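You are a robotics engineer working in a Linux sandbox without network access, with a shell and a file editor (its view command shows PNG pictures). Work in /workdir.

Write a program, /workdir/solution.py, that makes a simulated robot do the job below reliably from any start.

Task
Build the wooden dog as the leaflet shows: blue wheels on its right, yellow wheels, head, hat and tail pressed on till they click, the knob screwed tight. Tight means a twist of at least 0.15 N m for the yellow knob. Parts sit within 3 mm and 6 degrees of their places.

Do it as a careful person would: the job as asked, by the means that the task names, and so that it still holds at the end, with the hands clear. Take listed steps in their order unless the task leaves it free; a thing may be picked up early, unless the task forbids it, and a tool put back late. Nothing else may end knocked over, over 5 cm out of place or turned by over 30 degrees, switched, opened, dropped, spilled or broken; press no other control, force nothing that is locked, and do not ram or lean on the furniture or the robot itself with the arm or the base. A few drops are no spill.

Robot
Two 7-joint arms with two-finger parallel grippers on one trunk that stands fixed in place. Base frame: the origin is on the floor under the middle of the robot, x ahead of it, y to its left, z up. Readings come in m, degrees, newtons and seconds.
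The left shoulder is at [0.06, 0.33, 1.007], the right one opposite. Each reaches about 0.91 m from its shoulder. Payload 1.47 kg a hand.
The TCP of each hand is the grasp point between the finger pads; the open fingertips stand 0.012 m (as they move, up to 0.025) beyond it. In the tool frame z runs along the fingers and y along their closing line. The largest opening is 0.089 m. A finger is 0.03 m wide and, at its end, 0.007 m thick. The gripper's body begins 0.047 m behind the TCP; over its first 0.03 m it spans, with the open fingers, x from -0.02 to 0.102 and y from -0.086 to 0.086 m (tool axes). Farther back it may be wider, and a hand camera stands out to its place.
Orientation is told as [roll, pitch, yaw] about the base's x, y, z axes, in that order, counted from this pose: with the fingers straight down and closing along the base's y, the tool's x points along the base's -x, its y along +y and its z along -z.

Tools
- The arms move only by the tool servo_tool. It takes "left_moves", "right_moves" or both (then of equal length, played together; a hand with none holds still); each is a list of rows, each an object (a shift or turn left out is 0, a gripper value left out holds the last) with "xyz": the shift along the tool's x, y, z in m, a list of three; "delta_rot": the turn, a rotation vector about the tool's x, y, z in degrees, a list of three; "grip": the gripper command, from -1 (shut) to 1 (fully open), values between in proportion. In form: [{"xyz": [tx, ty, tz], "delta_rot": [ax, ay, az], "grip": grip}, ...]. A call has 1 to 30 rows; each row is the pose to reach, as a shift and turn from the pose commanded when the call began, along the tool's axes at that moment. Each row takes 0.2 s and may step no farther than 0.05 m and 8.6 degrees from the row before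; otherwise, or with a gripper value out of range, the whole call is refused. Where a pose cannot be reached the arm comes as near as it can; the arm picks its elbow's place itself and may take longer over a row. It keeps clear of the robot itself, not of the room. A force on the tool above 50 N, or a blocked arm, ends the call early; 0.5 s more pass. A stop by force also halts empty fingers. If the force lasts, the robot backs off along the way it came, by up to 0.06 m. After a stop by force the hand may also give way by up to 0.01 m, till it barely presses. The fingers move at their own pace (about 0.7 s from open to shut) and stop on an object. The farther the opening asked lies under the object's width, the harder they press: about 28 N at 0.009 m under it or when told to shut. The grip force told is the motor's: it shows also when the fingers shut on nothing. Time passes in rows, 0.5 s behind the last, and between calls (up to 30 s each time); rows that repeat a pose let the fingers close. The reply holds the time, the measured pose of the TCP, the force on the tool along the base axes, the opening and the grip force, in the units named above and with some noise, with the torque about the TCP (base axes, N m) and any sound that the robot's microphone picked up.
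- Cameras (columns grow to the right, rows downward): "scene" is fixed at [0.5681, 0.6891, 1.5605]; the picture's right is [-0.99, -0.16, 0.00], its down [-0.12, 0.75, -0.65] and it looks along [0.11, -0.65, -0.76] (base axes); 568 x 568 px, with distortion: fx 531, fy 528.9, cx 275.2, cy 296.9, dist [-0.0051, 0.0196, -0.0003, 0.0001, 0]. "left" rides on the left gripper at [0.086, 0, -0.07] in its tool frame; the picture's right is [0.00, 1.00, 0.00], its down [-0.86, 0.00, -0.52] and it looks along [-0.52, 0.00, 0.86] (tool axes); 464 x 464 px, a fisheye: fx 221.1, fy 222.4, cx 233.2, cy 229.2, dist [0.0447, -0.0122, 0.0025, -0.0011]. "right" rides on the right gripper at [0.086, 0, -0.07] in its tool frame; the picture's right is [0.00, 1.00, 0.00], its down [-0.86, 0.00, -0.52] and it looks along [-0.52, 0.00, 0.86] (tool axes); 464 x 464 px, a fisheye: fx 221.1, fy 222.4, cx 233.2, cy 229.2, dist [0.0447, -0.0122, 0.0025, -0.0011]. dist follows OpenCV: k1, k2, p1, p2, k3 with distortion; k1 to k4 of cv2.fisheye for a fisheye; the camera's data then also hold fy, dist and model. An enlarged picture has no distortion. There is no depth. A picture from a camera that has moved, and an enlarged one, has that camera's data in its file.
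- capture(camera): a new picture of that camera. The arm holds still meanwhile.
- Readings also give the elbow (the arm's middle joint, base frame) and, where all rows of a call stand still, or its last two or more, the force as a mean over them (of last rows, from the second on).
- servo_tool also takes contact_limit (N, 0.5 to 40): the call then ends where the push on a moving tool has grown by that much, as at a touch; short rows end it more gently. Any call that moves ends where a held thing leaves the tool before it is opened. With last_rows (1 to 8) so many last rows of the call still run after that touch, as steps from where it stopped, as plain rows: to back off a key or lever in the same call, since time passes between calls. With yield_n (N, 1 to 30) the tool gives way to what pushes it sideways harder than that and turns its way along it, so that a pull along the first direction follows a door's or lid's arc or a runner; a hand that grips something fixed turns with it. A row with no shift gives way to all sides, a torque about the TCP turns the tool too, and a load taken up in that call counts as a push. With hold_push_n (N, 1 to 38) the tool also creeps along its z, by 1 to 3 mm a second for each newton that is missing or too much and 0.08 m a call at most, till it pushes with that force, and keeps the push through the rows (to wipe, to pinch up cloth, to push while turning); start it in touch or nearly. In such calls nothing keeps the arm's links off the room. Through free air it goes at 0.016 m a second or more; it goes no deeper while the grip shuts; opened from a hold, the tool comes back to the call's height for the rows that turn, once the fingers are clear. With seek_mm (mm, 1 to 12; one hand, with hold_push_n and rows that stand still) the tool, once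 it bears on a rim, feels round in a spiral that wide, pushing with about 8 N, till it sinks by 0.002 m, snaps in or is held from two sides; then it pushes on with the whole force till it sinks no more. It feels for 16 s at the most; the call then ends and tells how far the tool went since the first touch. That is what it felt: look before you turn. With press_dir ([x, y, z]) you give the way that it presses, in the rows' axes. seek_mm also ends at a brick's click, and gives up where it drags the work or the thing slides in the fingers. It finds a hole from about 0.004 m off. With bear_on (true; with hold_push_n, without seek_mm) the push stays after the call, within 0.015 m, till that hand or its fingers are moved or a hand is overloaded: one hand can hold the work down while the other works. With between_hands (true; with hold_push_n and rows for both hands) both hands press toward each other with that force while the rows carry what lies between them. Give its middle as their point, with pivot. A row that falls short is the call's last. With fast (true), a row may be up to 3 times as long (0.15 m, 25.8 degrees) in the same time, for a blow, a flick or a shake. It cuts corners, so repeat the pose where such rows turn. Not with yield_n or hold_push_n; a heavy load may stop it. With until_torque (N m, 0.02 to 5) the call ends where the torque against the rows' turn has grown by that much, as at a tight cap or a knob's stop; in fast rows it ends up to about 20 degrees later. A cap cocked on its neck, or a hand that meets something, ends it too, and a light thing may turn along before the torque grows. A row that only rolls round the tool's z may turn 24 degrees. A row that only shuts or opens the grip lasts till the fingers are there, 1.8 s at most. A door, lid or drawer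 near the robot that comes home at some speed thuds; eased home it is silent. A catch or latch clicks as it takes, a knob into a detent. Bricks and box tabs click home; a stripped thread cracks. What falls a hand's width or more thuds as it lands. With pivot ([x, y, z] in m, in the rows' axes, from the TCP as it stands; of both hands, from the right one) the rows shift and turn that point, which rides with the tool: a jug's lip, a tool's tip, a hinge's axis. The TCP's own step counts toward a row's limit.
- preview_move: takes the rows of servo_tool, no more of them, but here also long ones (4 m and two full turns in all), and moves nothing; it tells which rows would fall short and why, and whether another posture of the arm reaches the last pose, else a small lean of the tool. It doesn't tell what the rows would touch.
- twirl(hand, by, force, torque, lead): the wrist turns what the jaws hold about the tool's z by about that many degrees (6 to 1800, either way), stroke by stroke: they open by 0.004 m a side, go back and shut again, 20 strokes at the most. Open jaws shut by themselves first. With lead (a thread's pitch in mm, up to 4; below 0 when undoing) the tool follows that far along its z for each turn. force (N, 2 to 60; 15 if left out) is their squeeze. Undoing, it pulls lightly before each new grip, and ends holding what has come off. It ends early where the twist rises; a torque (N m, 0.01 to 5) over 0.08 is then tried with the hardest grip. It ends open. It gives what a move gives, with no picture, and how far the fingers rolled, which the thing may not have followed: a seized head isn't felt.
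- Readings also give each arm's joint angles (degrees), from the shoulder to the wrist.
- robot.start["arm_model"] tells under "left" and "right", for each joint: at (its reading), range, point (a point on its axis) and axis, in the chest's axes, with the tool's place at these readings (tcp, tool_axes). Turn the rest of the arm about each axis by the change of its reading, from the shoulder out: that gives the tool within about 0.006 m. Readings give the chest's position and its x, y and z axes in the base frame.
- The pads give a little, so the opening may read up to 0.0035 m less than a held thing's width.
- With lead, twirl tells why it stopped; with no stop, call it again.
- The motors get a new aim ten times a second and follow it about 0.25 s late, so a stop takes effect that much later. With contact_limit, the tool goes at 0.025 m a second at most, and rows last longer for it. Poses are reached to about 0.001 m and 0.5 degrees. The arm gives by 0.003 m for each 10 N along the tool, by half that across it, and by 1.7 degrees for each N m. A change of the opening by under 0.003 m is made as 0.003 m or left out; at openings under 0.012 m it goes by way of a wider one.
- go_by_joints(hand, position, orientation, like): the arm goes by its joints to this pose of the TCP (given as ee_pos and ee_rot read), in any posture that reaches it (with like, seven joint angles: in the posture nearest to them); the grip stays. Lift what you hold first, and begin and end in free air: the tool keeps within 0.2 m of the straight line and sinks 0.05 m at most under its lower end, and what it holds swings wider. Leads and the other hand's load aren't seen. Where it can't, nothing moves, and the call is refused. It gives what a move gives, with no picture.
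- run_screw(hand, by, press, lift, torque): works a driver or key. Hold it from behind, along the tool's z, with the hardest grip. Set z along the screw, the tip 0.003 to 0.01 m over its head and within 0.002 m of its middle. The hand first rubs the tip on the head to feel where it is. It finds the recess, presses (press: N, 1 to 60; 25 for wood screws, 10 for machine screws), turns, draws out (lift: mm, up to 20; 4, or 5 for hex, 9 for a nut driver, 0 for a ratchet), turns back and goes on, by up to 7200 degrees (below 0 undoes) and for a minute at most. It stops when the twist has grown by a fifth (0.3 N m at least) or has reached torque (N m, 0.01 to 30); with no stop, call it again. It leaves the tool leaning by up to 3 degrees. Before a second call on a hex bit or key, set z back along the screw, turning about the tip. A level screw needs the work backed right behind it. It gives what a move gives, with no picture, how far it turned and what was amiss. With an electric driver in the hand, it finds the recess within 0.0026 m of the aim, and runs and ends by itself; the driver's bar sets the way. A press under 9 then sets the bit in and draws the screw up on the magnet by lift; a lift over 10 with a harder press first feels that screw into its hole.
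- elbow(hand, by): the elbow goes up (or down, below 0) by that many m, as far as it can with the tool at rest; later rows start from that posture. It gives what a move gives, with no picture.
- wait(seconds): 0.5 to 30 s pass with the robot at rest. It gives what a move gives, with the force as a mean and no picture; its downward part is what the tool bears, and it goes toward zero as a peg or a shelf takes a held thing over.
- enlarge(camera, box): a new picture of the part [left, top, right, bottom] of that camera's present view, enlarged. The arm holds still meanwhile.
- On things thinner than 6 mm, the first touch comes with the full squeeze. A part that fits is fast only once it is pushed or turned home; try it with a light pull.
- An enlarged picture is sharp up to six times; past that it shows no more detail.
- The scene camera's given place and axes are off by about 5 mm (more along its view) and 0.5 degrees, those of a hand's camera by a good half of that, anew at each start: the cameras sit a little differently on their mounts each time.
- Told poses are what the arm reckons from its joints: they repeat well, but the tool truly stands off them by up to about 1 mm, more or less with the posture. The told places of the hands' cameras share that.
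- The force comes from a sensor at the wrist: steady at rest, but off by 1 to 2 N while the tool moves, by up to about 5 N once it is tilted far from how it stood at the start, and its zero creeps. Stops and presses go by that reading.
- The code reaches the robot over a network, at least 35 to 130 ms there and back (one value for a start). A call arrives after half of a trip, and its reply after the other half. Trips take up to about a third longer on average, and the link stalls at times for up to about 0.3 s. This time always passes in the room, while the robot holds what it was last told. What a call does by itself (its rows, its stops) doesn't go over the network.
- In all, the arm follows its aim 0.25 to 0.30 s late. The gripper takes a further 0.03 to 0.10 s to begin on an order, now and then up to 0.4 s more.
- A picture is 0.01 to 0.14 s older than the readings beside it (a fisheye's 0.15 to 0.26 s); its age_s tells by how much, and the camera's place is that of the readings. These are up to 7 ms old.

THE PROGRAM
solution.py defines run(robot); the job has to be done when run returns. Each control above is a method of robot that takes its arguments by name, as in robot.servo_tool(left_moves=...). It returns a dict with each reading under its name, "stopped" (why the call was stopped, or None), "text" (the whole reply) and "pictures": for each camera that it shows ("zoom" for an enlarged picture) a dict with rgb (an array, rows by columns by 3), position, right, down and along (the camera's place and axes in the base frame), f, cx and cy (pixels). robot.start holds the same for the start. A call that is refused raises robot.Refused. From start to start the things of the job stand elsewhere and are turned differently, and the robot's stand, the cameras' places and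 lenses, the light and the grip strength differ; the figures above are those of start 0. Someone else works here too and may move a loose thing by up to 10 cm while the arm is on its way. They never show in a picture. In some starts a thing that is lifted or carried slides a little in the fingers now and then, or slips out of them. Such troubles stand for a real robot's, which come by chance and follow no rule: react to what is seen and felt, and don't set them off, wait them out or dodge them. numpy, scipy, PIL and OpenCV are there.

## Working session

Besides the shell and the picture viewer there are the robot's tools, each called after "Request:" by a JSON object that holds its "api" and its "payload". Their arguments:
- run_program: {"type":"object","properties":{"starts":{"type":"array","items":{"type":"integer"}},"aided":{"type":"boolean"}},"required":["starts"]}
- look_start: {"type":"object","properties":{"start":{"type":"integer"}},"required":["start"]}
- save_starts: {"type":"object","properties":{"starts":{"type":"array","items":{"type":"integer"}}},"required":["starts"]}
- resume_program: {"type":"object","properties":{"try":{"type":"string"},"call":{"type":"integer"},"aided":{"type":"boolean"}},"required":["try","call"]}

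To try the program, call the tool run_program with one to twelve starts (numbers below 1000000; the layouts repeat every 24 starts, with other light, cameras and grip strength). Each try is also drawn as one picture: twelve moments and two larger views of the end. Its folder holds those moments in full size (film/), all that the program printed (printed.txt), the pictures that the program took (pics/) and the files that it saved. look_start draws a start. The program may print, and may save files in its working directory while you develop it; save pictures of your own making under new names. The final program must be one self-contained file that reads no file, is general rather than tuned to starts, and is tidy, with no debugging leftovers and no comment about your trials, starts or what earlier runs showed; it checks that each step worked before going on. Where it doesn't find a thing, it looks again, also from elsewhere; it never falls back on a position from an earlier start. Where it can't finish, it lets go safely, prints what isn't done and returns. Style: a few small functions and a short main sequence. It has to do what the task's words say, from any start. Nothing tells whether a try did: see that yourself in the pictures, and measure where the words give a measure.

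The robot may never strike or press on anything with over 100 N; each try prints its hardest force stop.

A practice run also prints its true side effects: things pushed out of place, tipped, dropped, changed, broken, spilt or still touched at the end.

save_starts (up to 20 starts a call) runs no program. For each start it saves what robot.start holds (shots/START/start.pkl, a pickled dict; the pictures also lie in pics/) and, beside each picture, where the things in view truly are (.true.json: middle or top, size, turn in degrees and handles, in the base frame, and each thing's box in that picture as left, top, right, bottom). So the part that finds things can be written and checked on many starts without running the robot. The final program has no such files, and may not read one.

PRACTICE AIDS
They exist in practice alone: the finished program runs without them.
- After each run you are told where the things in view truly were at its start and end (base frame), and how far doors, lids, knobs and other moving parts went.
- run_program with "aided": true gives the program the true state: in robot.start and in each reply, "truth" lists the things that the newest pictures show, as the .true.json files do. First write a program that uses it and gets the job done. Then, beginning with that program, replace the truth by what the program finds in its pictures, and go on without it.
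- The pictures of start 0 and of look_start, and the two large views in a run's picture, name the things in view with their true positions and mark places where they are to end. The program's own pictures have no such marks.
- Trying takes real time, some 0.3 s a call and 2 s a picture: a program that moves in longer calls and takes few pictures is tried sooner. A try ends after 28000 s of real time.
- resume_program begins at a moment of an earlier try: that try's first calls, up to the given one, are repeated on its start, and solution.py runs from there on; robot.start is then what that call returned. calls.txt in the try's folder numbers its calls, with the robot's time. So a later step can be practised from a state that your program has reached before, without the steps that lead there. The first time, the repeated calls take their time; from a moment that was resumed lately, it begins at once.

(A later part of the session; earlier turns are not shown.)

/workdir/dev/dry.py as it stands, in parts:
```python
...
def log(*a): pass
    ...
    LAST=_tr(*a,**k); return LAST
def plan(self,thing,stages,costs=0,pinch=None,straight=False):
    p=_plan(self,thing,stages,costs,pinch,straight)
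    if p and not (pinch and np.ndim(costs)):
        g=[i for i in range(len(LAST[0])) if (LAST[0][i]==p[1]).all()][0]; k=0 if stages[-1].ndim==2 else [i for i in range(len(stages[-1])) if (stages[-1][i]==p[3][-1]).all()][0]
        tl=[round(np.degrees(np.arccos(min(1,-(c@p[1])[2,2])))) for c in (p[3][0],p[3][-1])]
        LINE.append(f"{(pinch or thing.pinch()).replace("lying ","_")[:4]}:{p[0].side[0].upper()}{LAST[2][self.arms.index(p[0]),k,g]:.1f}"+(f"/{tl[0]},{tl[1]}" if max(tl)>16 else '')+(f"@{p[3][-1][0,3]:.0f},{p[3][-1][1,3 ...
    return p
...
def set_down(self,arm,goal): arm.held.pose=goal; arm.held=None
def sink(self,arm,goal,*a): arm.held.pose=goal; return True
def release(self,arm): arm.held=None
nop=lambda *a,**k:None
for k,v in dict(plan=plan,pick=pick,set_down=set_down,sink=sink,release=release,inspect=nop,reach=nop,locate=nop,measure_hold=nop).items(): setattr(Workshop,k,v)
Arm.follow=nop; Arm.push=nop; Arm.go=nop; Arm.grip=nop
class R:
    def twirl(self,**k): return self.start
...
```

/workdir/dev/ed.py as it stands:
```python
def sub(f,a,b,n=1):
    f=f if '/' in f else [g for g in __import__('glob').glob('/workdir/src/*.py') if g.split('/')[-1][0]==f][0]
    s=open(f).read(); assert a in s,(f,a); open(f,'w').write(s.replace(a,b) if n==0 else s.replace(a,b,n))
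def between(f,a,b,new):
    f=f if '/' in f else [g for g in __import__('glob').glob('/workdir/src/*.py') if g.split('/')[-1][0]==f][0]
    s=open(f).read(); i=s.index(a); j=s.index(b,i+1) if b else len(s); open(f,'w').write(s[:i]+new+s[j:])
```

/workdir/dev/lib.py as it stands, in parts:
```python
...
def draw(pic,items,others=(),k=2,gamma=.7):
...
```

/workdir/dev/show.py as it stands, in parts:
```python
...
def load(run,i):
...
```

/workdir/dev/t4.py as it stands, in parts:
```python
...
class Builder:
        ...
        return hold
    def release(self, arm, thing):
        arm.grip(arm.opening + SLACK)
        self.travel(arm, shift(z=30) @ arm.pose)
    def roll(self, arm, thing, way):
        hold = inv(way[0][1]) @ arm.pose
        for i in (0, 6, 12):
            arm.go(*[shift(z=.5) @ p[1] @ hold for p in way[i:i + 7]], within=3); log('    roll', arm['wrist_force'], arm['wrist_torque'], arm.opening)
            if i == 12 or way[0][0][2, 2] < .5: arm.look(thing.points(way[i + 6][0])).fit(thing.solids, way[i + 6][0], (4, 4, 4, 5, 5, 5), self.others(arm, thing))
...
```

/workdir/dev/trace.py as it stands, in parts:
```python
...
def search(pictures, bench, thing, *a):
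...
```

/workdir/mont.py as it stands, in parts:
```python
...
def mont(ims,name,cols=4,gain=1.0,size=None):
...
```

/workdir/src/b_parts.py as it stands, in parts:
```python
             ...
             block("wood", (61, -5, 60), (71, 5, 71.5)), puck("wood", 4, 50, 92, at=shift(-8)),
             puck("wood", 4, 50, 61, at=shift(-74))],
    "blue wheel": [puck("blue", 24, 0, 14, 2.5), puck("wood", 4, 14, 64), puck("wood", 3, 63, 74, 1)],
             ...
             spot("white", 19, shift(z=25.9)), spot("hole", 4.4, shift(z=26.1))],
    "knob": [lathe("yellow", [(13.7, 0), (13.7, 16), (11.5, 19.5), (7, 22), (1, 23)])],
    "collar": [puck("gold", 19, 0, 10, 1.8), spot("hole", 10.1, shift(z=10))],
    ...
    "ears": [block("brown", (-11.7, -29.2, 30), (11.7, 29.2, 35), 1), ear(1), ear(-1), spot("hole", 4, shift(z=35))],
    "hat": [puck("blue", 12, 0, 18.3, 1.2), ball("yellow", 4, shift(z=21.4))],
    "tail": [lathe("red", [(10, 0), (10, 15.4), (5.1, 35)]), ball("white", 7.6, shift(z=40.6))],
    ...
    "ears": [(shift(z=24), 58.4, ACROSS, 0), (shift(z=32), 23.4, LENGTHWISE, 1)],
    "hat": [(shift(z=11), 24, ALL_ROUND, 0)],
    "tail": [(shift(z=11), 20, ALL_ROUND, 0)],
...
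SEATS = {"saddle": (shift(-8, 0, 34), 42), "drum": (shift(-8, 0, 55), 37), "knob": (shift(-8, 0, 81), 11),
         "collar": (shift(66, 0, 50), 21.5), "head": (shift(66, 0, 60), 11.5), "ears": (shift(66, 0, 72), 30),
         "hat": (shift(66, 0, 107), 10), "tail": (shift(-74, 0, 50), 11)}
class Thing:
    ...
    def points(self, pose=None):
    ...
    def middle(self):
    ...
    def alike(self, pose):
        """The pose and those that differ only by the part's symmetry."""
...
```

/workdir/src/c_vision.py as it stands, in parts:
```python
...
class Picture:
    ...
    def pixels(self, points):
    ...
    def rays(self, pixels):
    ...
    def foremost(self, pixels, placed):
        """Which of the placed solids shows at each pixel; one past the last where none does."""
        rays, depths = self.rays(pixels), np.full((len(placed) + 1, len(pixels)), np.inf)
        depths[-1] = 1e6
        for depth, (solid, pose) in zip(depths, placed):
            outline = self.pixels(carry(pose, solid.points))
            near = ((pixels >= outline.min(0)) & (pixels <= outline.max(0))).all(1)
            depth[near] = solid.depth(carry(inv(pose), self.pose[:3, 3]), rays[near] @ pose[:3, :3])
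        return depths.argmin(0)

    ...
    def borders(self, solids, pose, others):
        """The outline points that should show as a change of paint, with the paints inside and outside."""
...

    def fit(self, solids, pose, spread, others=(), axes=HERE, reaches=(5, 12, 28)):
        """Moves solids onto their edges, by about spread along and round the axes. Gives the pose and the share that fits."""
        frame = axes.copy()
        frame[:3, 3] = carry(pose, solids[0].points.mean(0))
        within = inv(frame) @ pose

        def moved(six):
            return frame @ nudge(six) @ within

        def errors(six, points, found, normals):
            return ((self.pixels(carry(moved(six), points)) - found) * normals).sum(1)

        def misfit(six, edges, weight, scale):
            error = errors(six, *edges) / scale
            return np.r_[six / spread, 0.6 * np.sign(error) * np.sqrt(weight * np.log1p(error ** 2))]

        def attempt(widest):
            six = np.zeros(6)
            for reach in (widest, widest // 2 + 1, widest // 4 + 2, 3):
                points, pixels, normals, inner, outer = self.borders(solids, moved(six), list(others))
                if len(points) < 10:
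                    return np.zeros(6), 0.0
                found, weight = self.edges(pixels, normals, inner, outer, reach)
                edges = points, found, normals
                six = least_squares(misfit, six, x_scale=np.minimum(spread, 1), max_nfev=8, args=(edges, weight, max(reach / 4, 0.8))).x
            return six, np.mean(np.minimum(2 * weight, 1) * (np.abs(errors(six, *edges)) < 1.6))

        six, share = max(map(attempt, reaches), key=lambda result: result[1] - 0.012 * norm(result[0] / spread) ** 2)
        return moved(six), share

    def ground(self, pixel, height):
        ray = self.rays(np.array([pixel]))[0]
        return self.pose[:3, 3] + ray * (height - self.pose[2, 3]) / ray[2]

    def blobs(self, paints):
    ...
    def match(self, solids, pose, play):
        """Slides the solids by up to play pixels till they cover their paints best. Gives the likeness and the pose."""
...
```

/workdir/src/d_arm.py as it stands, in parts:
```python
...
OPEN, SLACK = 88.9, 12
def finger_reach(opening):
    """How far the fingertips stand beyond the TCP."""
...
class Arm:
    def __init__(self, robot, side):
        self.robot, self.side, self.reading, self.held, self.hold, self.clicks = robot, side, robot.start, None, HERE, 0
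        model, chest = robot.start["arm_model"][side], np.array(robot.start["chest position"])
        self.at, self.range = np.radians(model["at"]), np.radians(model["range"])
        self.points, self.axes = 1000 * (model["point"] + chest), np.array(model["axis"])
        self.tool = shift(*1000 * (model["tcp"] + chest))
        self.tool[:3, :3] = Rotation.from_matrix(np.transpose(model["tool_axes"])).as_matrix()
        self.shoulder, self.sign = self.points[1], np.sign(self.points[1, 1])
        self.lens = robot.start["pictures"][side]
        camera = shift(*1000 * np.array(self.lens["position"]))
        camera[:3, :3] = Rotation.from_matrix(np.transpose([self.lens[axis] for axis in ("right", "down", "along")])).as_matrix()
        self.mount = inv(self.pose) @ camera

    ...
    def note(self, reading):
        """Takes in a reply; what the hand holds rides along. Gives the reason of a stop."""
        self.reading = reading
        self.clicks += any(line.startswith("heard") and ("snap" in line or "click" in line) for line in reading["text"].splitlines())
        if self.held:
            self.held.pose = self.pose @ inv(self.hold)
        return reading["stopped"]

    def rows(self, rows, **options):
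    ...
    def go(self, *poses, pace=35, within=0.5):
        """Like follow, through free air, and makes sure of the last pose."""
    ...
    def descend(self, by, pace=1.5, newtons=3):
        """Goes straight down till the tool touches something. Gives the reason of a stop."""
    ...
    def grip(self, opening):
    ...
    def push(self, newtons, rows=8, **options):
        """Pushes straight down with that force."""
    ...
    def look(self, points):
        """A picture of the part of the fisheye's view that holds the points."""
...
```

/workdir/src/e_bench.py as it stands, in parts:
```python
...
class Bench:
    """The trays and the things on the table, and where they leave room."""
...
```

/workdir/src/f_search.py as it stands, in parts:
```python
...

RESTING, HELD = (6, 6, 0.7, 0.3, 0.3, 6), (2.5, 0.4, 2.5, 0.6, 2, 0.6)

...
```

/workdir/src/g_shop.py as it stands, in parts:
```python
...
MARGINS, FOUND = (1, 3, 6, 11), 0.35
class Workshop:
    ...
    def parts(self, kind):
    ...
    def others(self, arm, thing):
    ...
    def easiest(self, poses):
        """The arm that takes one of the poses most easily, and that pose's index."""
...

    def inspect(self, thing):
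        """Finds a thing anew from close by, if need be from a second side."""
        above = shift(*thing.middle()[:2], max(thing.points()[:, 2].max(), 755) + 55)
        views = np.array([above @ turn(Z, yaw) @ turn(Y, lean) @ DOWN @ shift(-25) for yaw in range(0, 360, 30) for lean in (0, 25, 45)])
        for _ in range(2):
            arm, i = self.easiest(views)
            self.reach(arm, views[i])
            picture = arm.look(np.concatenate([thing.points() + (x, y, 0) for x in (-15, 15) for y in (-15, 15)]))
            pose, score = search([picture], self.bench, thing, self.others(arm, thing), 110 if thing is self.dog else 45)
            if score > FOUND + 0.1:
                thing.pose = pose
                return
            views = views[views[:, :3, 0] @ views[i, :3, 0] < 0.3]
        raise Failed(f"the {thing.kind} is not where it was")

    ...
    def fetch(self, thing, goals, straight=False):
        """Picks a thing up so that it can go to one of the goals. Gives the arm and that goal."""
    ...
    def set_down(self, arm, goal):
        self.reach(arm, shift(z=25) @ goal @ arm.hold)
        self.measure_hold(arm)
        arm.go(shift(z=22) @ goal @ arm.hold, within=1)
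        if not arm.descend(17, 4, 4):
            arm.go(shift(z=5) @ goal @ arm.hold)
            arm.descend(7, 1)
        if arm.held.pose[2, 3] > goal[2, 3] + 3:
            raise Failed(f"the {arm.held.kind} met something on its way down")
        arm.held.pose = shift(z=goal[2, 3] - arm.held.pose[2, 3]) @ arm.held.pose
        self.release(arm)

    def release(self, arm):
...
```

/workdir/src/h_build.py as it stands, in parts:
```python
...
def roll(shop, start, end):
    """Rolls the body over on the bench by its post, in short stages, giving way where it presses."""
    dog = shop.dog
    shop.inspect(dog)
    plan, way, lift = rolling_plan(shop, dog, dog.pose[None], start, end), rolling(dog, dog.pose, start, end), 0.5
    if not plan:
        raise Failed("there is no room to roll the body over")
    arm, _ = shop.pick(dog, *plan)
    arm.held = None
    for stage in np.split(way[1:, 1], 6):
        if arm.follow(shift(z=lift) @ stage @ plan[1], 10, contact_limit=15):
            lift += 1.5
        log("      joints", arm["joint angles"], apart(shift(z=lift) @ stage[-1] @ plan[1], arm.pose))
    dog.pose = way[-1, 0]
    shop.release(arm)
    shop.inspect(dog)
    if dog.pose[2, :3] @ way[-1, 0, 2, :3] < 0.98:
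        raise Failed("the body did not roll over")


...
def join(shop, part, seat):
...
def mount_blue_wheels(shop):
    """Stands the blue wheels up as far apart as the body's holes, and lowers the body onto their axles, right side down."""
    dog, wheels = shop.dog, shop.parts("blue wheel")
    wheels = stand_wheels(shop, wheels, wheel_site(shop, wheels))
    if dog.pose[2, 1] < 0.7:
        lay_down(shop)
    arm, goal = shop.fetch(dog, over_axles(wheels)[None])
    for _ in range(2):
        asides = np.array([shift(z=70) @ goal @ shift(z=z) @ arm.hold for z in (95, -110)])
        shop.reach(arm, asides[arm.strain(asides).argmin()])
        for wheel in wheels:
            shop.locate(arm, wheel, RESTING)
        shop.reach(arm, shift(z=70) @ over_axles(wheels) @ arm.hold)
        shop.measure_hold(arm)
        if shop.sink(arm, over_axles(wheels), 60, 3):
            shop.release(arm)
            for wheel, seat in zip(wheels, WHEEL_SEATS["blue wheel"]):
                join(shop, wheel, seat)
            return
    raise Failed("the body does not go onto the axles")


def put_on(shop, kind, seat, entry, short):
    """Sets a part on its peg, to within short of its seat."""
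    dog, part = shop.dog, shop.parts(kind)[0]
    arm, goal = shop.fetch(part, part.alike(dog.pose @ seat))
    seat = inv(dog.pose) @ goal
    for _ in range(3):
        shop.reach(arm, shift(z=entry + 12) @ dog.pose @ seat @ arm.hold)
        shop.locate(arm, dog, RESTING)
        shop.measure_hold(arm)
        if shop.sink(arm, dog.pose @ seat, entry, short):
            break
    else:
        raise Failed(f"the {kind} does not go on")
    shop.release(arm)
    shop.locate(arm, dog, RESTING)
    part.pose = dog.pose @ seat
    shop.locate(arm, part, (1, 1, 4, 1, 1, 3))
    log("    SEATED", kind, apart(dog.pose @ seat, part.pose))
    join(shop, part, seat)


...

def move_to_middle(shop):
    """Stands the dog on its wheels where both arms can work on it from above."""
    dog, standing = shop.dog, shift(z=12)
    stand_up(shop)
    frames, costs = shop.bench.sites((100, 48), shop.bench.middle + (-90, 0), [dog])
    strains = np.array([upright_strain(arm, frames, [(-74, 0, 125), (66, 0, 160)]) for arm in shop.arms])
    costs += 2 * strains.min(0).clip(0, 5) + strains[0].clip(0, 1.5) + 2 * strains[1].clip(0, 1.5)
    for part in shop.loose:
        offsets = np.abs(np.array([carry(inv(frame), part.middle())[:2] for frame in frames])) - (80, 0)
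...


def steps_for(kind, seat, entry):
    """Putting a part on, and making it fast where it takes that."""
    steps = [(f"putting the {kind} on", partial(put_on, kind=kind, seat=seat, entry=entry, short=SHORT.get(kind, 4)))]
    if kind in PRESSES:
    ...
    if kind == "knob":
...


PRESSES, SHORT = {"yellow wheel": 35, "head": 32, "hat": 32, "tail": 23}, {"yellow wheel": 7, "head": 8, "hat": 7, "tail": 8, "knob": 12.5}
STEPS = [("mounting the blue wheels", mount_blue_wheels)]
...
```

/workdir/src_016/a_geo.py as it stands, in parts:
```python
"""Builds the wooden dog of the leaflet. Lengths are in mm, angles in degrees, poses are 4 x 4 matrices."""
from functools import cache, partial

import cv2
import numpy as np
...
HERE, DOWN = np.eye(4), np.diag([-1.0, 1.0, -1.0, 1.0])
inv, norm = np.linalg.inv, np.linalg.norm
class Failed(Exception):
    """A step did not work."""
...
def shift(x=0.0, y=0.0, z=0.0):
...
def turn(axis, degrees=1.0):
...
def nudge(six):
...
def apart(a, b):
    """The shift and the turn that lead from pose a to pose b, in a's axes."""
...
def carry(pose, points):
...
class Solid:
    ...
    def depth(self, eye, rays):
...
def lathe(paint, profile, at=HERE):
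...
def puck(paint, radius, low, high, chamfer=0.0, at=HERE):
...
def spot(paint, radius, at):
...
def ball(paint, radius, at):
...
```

View /workdir/pics/b.png

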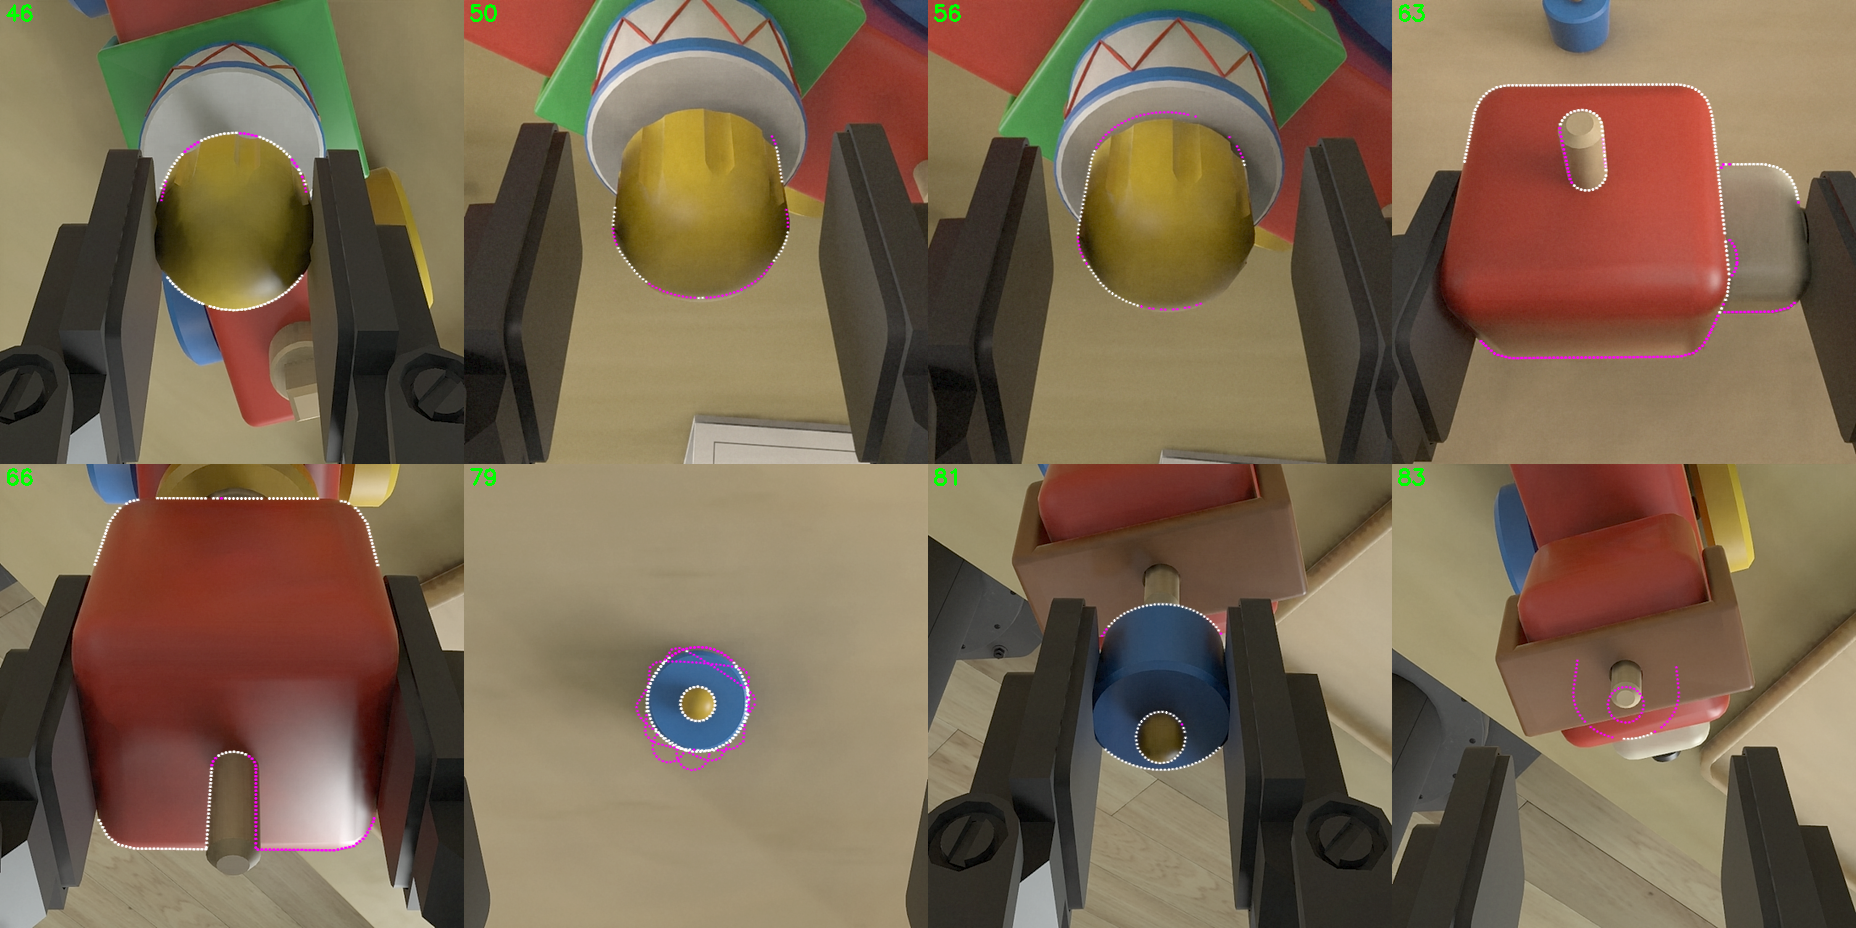

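```bash
cd /workdir && python - <<'E'
import json
seen={}
for c in ('scene','left','right'):
    for t in json.load(open(f'shots/3/pics/000_{c}.true.json'))['things']: seen[t['name']]=t
for k in ('little blue hat','yellow knob','wooden dog tail','little drum','gold dog collar','pair of dog ears','wooden dog head','green saddle','yellow wheel'): print(k,seen[k]['size'])
E
cat > dev/d21.py <<'E'
exec(open('/workdir/dev/show.py').read().split("if __name__")[0])
ims=[]
for run,i,pose in (('017_start2',81,'start'),('017_start2',46,'start'),('017_start2',56,'pose'),('017_start2',48,'pose')):
    p,F=load('/workdir/runs/'+run,i); f=F[0]; im=draw(p,[(f['solids'],f[pose])],f['others'],k=3,gamma=.6)
    x,y=(3*p.pixels(carry(f[pose],f['solids'][0].points.mean(0)[None]))[0]).astype(int); ims.append(im[max(y-330,0):y+330,x-300:x+300])
mont([cv2.resize(a,(480,528)) for a in ims],'/workdir/pics/b.png',4)
E
python dev/d21.py; awk '/^ *#10[0-9] /,/MISHAP/' runs/017_start3/log.txt | cut -c1-170 | head -14
```

```text
little blue hat [0.024, 0.024, 0.025]
yellow knob [0.028, 0.028, 0.023]
wooden dog tail [0.02, 0.02, 0.048]
little drum [0.04, 0.04, 0.026]
gold dog collar [0.038, 0.038, 0.01]
pair of dog ears [0.032, 0.059, 0.035]
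wooden dog head [0.068, 0.046, 0.057]
green saddle [0.05, 0.058, 0.021]
yellow wheel [0.048, 0.048, 0.014]
     #100 t194 servo r {'contact_limit': 6} [596.5  36.2 798.2] F [0.2, 0.0, 0.0] T [0.02, 0.04, 0.0] w19.6 g0  
     #102 t197 servo r {'contact_limit': 15} [596.5  11.3 802.2] F [-0.4, 0.0, -2.0] T [-0.05, 0.03, 0.01] w8.1 g28  
      joints [ 13.7  45.7  25.9  82.8 -22.8  56.5 -44.3] [-0.23 -0.   -0.15 -0.16 -0.63  0.23]
     #103 t199 servo r {'contact_limit': 15} [597.3 -12.8 801. ] F [-1.1, 0.0, 2.1] T [0.0, -0.04, 0.01] w8.1 g28  
      joints [ -2.7  42.2  35.2  97.6 -13.2  39.5 -56.8] [ 0.97  0.86 -1.97 -0.03  0.77 -0.07]
     #104 t201 servo r {'contact_limit': 15} [597.3 -37.6 793. ] F [-3.0, -3.4, 8.7] T [0.02, -0.02, -0.02] w8.1 g28  
      joints [-18.9  46.2  46.1 106.   -5.3  29.4 -71. ] [ 0.69  0.88 -3.61 -0.07 -0.33  0.11]
     #105 t202 servo r {'contact_limit': 15} [595.3 -54.6 770.2] F [0.8, 0.0, 0.4] T [0.03, -0.04, -0.04] w8.1 g28  
      joints [-29.5  55.4  52.9 109.2  -2.7  24.6 -82. ] [-2.96 -1.2   4.67  0.17 -0.03  0.09]
     #106 t204 servo r {'contact_limit': 15} [596.3 -68.2 759.7] F [-0.6, 0.2, -0.4] T [0.06, -0.01, 0.03] w8.1 g28  
      joints [-30.8  56.5  52.5 109.2  -3.1  24.9 -83.6] [ 0.14 -0.23 -0.02  0.23 -0.03  0.02]
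     #107 t206 servo r {'contact_limit': 15} [596.6 -75.6 744. ] F [-2.2, 0.7, 4.5] T [0.01, 0.01, 0.04] w8.1 g28  
      joints [-31.1  58.5  51.6 108.9  -3.8  24.2 -85.1] [ 2.44 -0.   -1.44  0.26  0.17 -0.13]
     #112 t214 servo r {'contact_limit': 6} [593.6 -33.  799.7] F [0.0, 0.3, 0.1] T [-0.05, 0.01, -0.01] w20.4 g0  
```

View /workdir/pics/b.png

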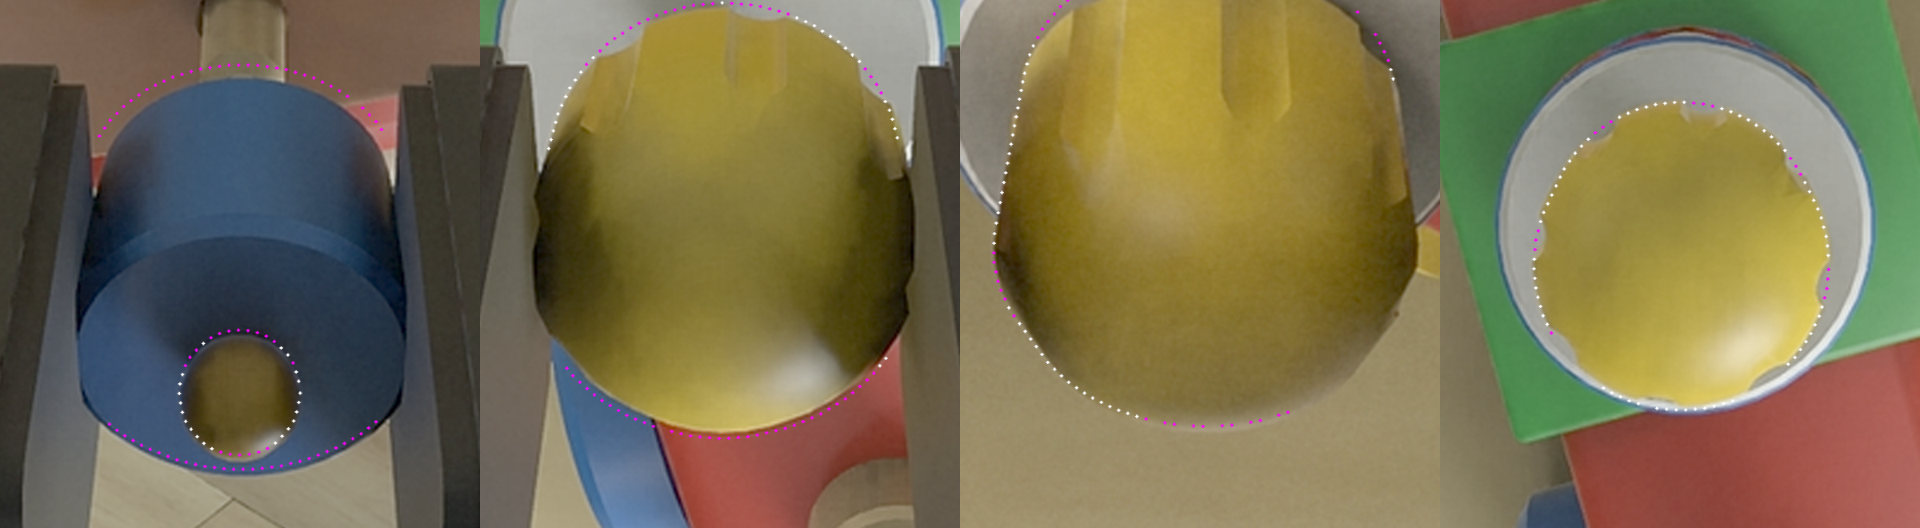

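View /workdir/runs/017_start3/film.png

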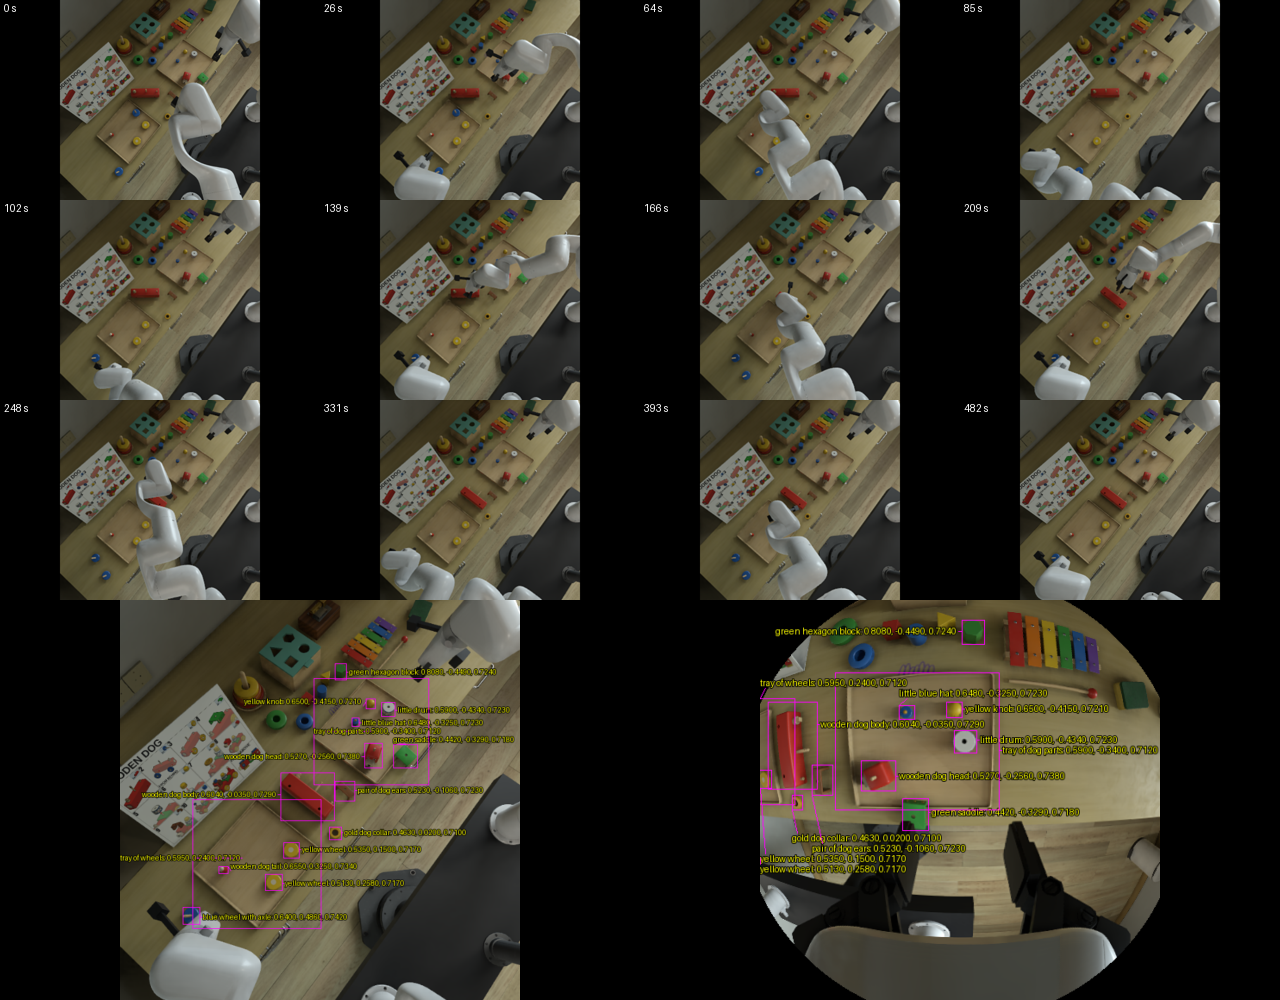

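```bash
cd /workdir && python - <<'E'
exec(open('dev/ed.py').read())
sub('b','''             puck("wood", 4, 50, 61, at=shift(-74))],''','''             puck("wood", 4, 50, 61, at=shift(-74)),
             *(spot("hole", 4.4, shift(x, y, 12) @ turn(X, 90)) for x in (-60, 60) for y in (-24, 24))],''')
sub('c','''            depth[near] = solid.depth(carry(inv(pose), self.pose[:3, 3]), rays[near] @ pose[:3, :3])''','''            depth[near] = solid.depth(carry(inv(pose), self.pose[:3, 3]), rays[near] @ inv(pose)[:3, :3].T)''')
between('c','    def fit(','    def ground','''    def fit(self, solids, pose, spread, others=(), axes=HERE, reaches=(5, 12, 28)):
        """Moves solids onto their edges, by about spread along and round the axes. Gives the pose and the share that fits.

        Their size may give a little too, so that a small error in it is not taken for a change of distance."""
        frame, spread = axes.copy(), np.r_[spread, 35 / np.ptp(np.concatenate([solid.points for solid in solids]), axis=0).max()]
        frame[:3, 3] = carry(pose, solids[0].points.mean(0))
        within = inv(frame) @ pose

        def moved(change):
            return frame @ nudge(change[:6]) @ np.diag([1 + change[6] / 100] * 3 + [1]) @ within

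        def errors(change, points, found, normals):
            return ((self.pixels(carry(moved(change), points)) - found) * normals).sum(1)

        def misfit(change, edges, weight, scale):
            error = errors(change, *edges) / scale
            return np.r_[change / spread, 0.6 * np.sign(error) * np.sqrt(weight * np.log1p(error ** 2))]

        def attempt(widest):
            change = np.zeros(7)
            for reach in (widest, widest // 2 + 1, widest // 4 + 2, 3):
                points, pixels, normals, inner, outer = self.borders(solids, moved(change), list(others))
                if len(points) < 10:
                    return np.zeros(7), 0.0
                found, weight = self.edges(pixels, normals, inner, outer, reach)
                edges = points, found, normals
                change = least_squares(misfit, change, x_scale=np.minimum(spread, 1), max_nfev=8,
                                       args=(edges, weight, max(reach / 4, 0.8))).x
            return change, np.mean(np.minimum(2 * weight, 1) * (np.abs(errors(change, *edges)) < 1.6))

        change, share = max(map(attempt, reaches), key=lambda result: result[1] - 0.012 * norm(result[0] / spread) ** 2)
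        return frame @ nudge(change[:6]) @ within, share

''')
sub('f','HELD = (6, 6, 0.7, 0.3, 0.3, 6), (2.5, 0.4, 2.5, 0.6, 2, 0.6)','HELD = (6, 6, 0.7, 0.3, 0.3, 6), (0.9, 0.4, 2, 0.8, 1.5, 0.8)')
E
cat > dev/d22.py <<'E'
"""shape fits"""
exec(open('/workdir/dev/show.py').read().split("if __name__")[0])
from scipy.optimize import minimize
R='/workdir/runs/017_start2'
def cost(S,V):
    tot=0
    for p,f,pose,spread in V:
        ax=p.pose.copy(); d=carry(pose,S[0].points.mean(0))-p.pose[:3,3]; d/=norm(d); u=np.cross(p.pose[:3,1],d); u/=norm(u); ax[:3,:3]=np.c_[u,np.cross(d,u),d]
        q=pose
        for _ in range(3):
            pts,px,n,a,b=p.borders(S,q,f['others']); g,w=p.edges(px,n,a,b,6); e=((g-px)*n).sum(1); W=w/(1+e**2/4)
            t=np.linalg.lstsq(n*np.sqrt(W)[:,None],e*np.sqrt(W),rcond=None)[0]; q=shift(*ax[:3,:2]@t*carry(inv(p.pose),q[:3,3])[2]/p.focal)@q
        e=e-n@t; tot+=(w*np.log1p(e**2)).sum()/w.sum()
    return tot/len(V)
def view(i,key): p,F=load(R,i); f=F[0] if key=='start' else max(F,key=lambda f:f['share']); return p,f,f[key],0
hat=lambda a:[lathe('blue',[(a[0]-a[1],0),(a[0],a[1]),(a[0],a[3]-a[2]),(a[0]-a[2],a[3])]),ball('yellow',a[4],shift(z=a[5]))]
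V=[view(81,'start'),view(79,'pose')]; a=[12,1.2,1.2,18.3,4,21.4]; print(cost(hat(a),V))
r=minimize(lambda x:cost(hat(x),V)+.02*((x-a)**2).sum(),a,method='Powell',options=dict(maxfev=250,xtol=.05)); print(r.x,r.fun)
knob=lambda a:[lathe('yellow',[(a[0]-a[5],0),(a[0],a[5]),(a[0],a[1]),(11.5,a[2]),(7,a[3]),(1,a[4])])]
V=[view(46,'start'),view(44,'pose'),view(48,'pose'),view(56,'pose')]; a=[13.7,16,19.5,22,23,.5]; print(cost(knob(a),V))
r=minimize(lambda x:cost(knob(x),V)+.02*((x-a)**2).sum(),a,method='Powell',options=dict(maxfev=250,xtol=.05)); print(r.x,r.fun)
E
python dev/d22.py
```

```text
0.8865179024792982
[11.75  1.62  1.07 18.3   3.85 21.36] 0.4029052512822165
0.9342683044999726
[13.73 15.46 18.98 22.   23.    1.46] 0.6416070771900906
```

```bash
cd /workdir && python - <<'E'
exec(open('dev/ed.py').read())
sub('b','[(13.7, 0), (13.7, 16), (11.5, 19.5), (7, 22), (1, 23)]','[(12.3, 0), (13.7, 1.4), (13.7, 15.5), (11.5, 19), (7, 22), (1, 23)]')
sub('b','[puck("blue", 12, 0, 18.3, 1.2), ball("yellow", 4, shift(z=21.4))]','[lathe("blue", [(10.2, 0), (11.8, 1.6), (11.8, 17.2), (10.7, 18.3)]), ball("yellow", 3.85, shift(z=21.4))]')
sub('b','"hat": [(shift(z=11), 24,','"hat": [(shift(z=11), 23.6,')
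sub('d','self.clicks = robot, side, robot.start, None, HERE, 0','self.clicked = robot, side, robot.start, None, HERE, False')
sub('d','self.clicks += any(','self.clicked |= any(')
between('g','    def inspect','    def plan','''    def views(self, thing):
        """Brings a hand's camera over a thing, and then over it from another side. Yields the arm each time."""
        above = shift(*thing.middle()[:2], max(thing.points()[:, 2].max(), 755) + 55)
        views = np.array([above @ turn(Z, yaw) @ turn(Y, lean) @ DOWN @ shift(-25) for yaw in range(0, 360, 30) for lean in (0, 25, 45)])
        for _ in range(2):
            arm, i = self.easiest(views)
            self.reach(arm, views[i])
            yield arm
            views = views[views[:, :3, 0] @ views[i, :3, 0] < 0.3]

    def inspect(self, thing):
        """Finds a thing anew from close by."""
        for arm in self.views(thing):
            picture = arm.look(np.concatenate([thing.points() + (x, y, 0) for x in (-15, 15) for y in (-15, 15)]))
            pose, score = search([picture], self.bench, thing, self.others(arm, thing), 110 if thing is self.dog else 45)
            if score > FOUND + 0.1:
                thing.pose = pose
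                return
        raise Failed(f"the {thing.kind} is not where it was")

    def shows(self, arm, thing, *spreads, axes=HERE):
        """Fits a thing to a new picture, with ever wider spreads till it fits well. Tells whether it did."""
        picture, best = arm.look(thing.points()), (0, None)
        for spread in spreads:
            pose, share = picture.fit(thing.solids, thing.pose, spread, self.others(arm, thing), axes)
            best = (share, pose) if share > best[0] + 0.12 else best
            if best[0] > 0.65:
                break
        if best[0] > 0.42:
            thing.pose = best[1]
        return best[0] > 0.42

    def locate(self, arm, thing):
        if not self.shows(arm, thing, RESTING):
            raise Failed(f"the {thing.kind} is not where it should be")

    def measure_hold(self, arm):
        """Sees how the held thing sits in the fingers; if it has slid, then most likely downwards."""
        closing, axes = arm.pose[:3, 1], np.eye(4)
        level = np.cross(closing, Z) / norm(np.cross(closing, Z))
        axes[:3, :3] = np.c_[level, closing, np.cross(level, closing)]
        if not self.shows(arm, arm.held, HELD, np.multiply(HELD, (4, 1, 3, 2, 8, 2)), axes=axes):
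            raise Failed(f"the {arm.held.kind} has shifted in the fingers")
        arm.hold = inv(arm.held.pose) @ arm.pose

''')
between('g','    def release','    def sink','''    def release(self, arm, thing):
        """Opens the fingers and takes them straight up till they are clear of the thing."""
        arm.held = None
        arm.grip(arm.opening + SLACK)
        arm.go(shift(z=max(thing.points()[:, 2].max() + 40 - arm.pose[2, 3], 30)) @ arm.pose, pace=15, within=8)

''')
sub('g','        self.release(arm)\n','        self.release(arm, arm.held)\n')
sub('h','''    shop.release(arm)
    shop.inspect(dog)''','''    shop.release(arm, dog)
    shop.inspect(dog)''')
sub('h','''            shop.release(arm)
            for wheel''','''            shop.release(arm, dog)
            for wheel''')
sub('h','shop.locate(arm, wheel, RESTING)','shop.locate(arm, wheel)')
between('h','def put_on','def move_to_middle','''def lower_onto_peg(shop, arm, seat, entry, short):
    for _ in range(3):
        shop.reach(arm, shift(z=entry + 12) @ shop.dog.pose @ seat @ arm.hold)
        shop.locate(arm, shop.dog)
        shop.measure_hold(arm)
        if shop.sink(arm, shop.dog.pose @ seat, entry, short):
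            return
    raise Failed(f"the {arm.held.kind} does not go on")


def sits_on_peg(shop, arm, part, seat, short):
    """Looks whether the part has stayed on its peg."""
    if not shop.shows(arm, shop.dog, RESTING):
        return False
    part.pose = shop.dog.pose @ seat @ shift(z=max(short - 3.5, 0))
    seen = shop.shows(arm, part, (0.7, 0.7, 2, 1, 1, 3))
    off = apart(shop.dog.pose @ seat, part.pose)
    log("    SEATED", part.kind, seen, off)
    return seen and norm(off[:2]) < 2.5 and off[2] < short + 1 and norm(off[3:]) < 6


def put_on(shop, kind, seat, entry, short):
    """Sets a part on its peg, to within short of its seat."""
    dog, part = shop.dog, shop.parts(kind)[0]
    arm, goal = shop.fetch(part, part.alike(dog.pose @ seat))
    seat = inv(dog.pose) @ goal
    for each in shop.arms:
        each.clicked = False
    lower_onto_peg(shop, arm, seat, entry, short)
    shop.release(arm, part)
    if not any(sits_on_peg(shop, arm, part, seat, short) for arm in chain([arm], shop.views(part))):
        raise Failed(f"the {kind} has not stayed on")
    join(shop, part, seat)


def press_home(shop, kind, seat, newtons):
    """Presses on a part's top with the shut fingertips, ever harder, till it clicks."""
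    if any(arm.clicked for arm in shop.arms):
        return
    top = shop.dog.pose @ seat @ shift(z=Thing(kind).points()[:, 2].max())
    poses = np.array([shift(*top[:3, 3]) @ turn(Z, yaw) @ DOWN @ shift(z=-finger_reach(0) - 12) for yaw in range(0, 360, 15)])
    arm, i = shop.easiest(poses)
    arm.grip(0)
    shop.reach(arm, poses[i])
    arm.descend(15)
    for force in range(8, newtons + 1, 4):
        if not arm.clicked:
            arm.push(force, 4)
    arm.go(shift(z=30) @ arm.pose, within=8)
    shop.shows(arm, shop.dog, RESTING)
    if not arm.clicked:
        raise Failed(f"the {kind} has not clicked")


def screw_tight(shop, seat):
    pass


''')
sub('h','{"yellow wheel": 35, "head": 32, "hat": 32, "tail": 23}, {"yellow wheel": 7, "head": 8, "hat": 7, "tail": 8, "knob": 12.5}','{"yellow wheel": 36, "head": 32, "hat": 32, "tail": 24}, {"yellow wheel": 6, "head": 5.5, "hat": 5.5, "tail": 5.5, "knob": 12}')
sub('h','SHORT.get(kind, 4)','SHORT.get(kind, 3.5)')
sub('a','from functools import cache, partial\n','from functools import cache, partial\nfrom itertools import chain\n')
sub('dev/dry.py','def release(self,arm)','def release(self,arm,t)')
sub('dev/dry.py','measure_hold=nop)','measure_hold=nop,shows=lambda *a,**k:True)')
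sub('dev/dry.py','Arm.push=nop;','Arm.push=lambda s,*a:setattr(s,"clicked",True);')
E
cat > dev/t7.py <<'E'

def roll_rows(arm, deg, step, **k):
    return arm.rows([dict(delta_rot=[0, 0, float(a)]) for a in np.arange(step, deg + 1, step)] + [dict(delta_rot=[0, 0, float(deg)])], **k)
def knob_test(shop):
    dog, part = shop.dog, shop.parts('knob')[0]; seat, entry = SEATS['knob']
    arm, goal = shop.fetch(part, part.alike(dog.pose @ seat), True); seat = inv(dog.pose) @ goal
    lower_onto_peg(shop, arm, seat, entry, 12)
    h = lambda: log('      height', apart(dog.pose @ seat, part.pose), arm['joint angles'])
    h(); arm.push(8, 3, seek_mm=3); h()
    log(list(arm.reading))
    roll_rows(arm, 100, 20, hold_push_n=5, until_torque=0.1); h()
    arm.held = None
    def see():
        shop.shows(arm, dog, RESTING); shop.shows(arm, part, (.7, .7, 4, 1, 1, 1)); h()
    for _ in range(3):
        arm.note(arm.robot.twirl(hand=arm.side, by=1800, lead=1.5, torque=0.22)); log(arm.reading['text'][-400:]); see()
        if arm.reading['fingers rolled'] < 1750 if 'fingers rolled' in arm.reading else False: break
    for _ in range(2):
        arm.grip(0); arm.push(10, 4); h()
        roll_rows(arm, 56, 2, hold_push_n=10, until_torque=0.22); h()
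        arm.note(arm.robot.wait(seconds=0.5)); log('  wait', arm['wrist_torque'], arm['wrist_force'])
        arm.grip(40); see()
    shop.release(arm, part); join(shop, part, seat)
STEPS[8], STEPS[9] = ('knob test', knob_test), ('nothing', lambda shop: None)
E
python dev/mk.py trace t7 resume=017_start2:8; grep -E "^33[789] " runs/017_start2/calls.txt; tail -1 runs/017_start2/calls.txt; python - <<'E'
exec(open('/workdir/dev/show.py').read().split("if __name__")[0])
p,F=load('/workdir/runs/017_start3',14); B=Bench(pickle.load(open('dev/lay3.pkl','rb'))[0]); t=Thing('body',F[0]['start']); print(t.pose)
for k in (HERE,shift(z=50)@turn(Y,180)):
    q,sh=p.fit(t.solids,F[0]['pose']@k,RESTING,F[0]['others']); print(q[:3,3],sh,p.match(t.solids,q,2)[0])
print(search([p],B,t,F[0]['others'],110))
P=[load('/workdir/runs/017_start3',i)[0] for i in (15,16,17,18)]; print(search(P,B,Thing('body')))
E
```

```text
call 338 putting the knob on
337 587.0 s wait
338 587.0 s enlarge
339 591.9 s servo_tool
616 1241.9 s servo_tool
[[ -1.    -0.    -0.   604.7 ]
 [ -0.     0.     1.   -38.56]
 [ -0.     1.    -0.   729.38]
 [  0.     0.     0.     1.  ]]
[604.84 -38.61 729.71] 0.8197674418604651 0.8405773043632507
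[604.76  11.38 729.71] 0.9325842696629213 0.8470315337181091
(array([[  1.  ,  -0.  ,   0.  , 604.85],
       [  0.  ,  -0.  ,  -1.  ,  11.37],
       [  0.  ,   1.  ,  -0.  , 729.58],
       [  0.  ,   0.  ,   0.  ,   1.  ]]), np.float64(0.8804245684516304))
(array([[  1.  ,  -0.  ,   0.  , 606.63],
       [  0.  ,  -0.  ,  -1.  ,   9.86],
       [  0.  ,   1.  ,  -0.  , 728.86],
       [  0.  ,   0.  ,   0.  ,   1.  ]]), np.float64(0.8973766049861478))
```

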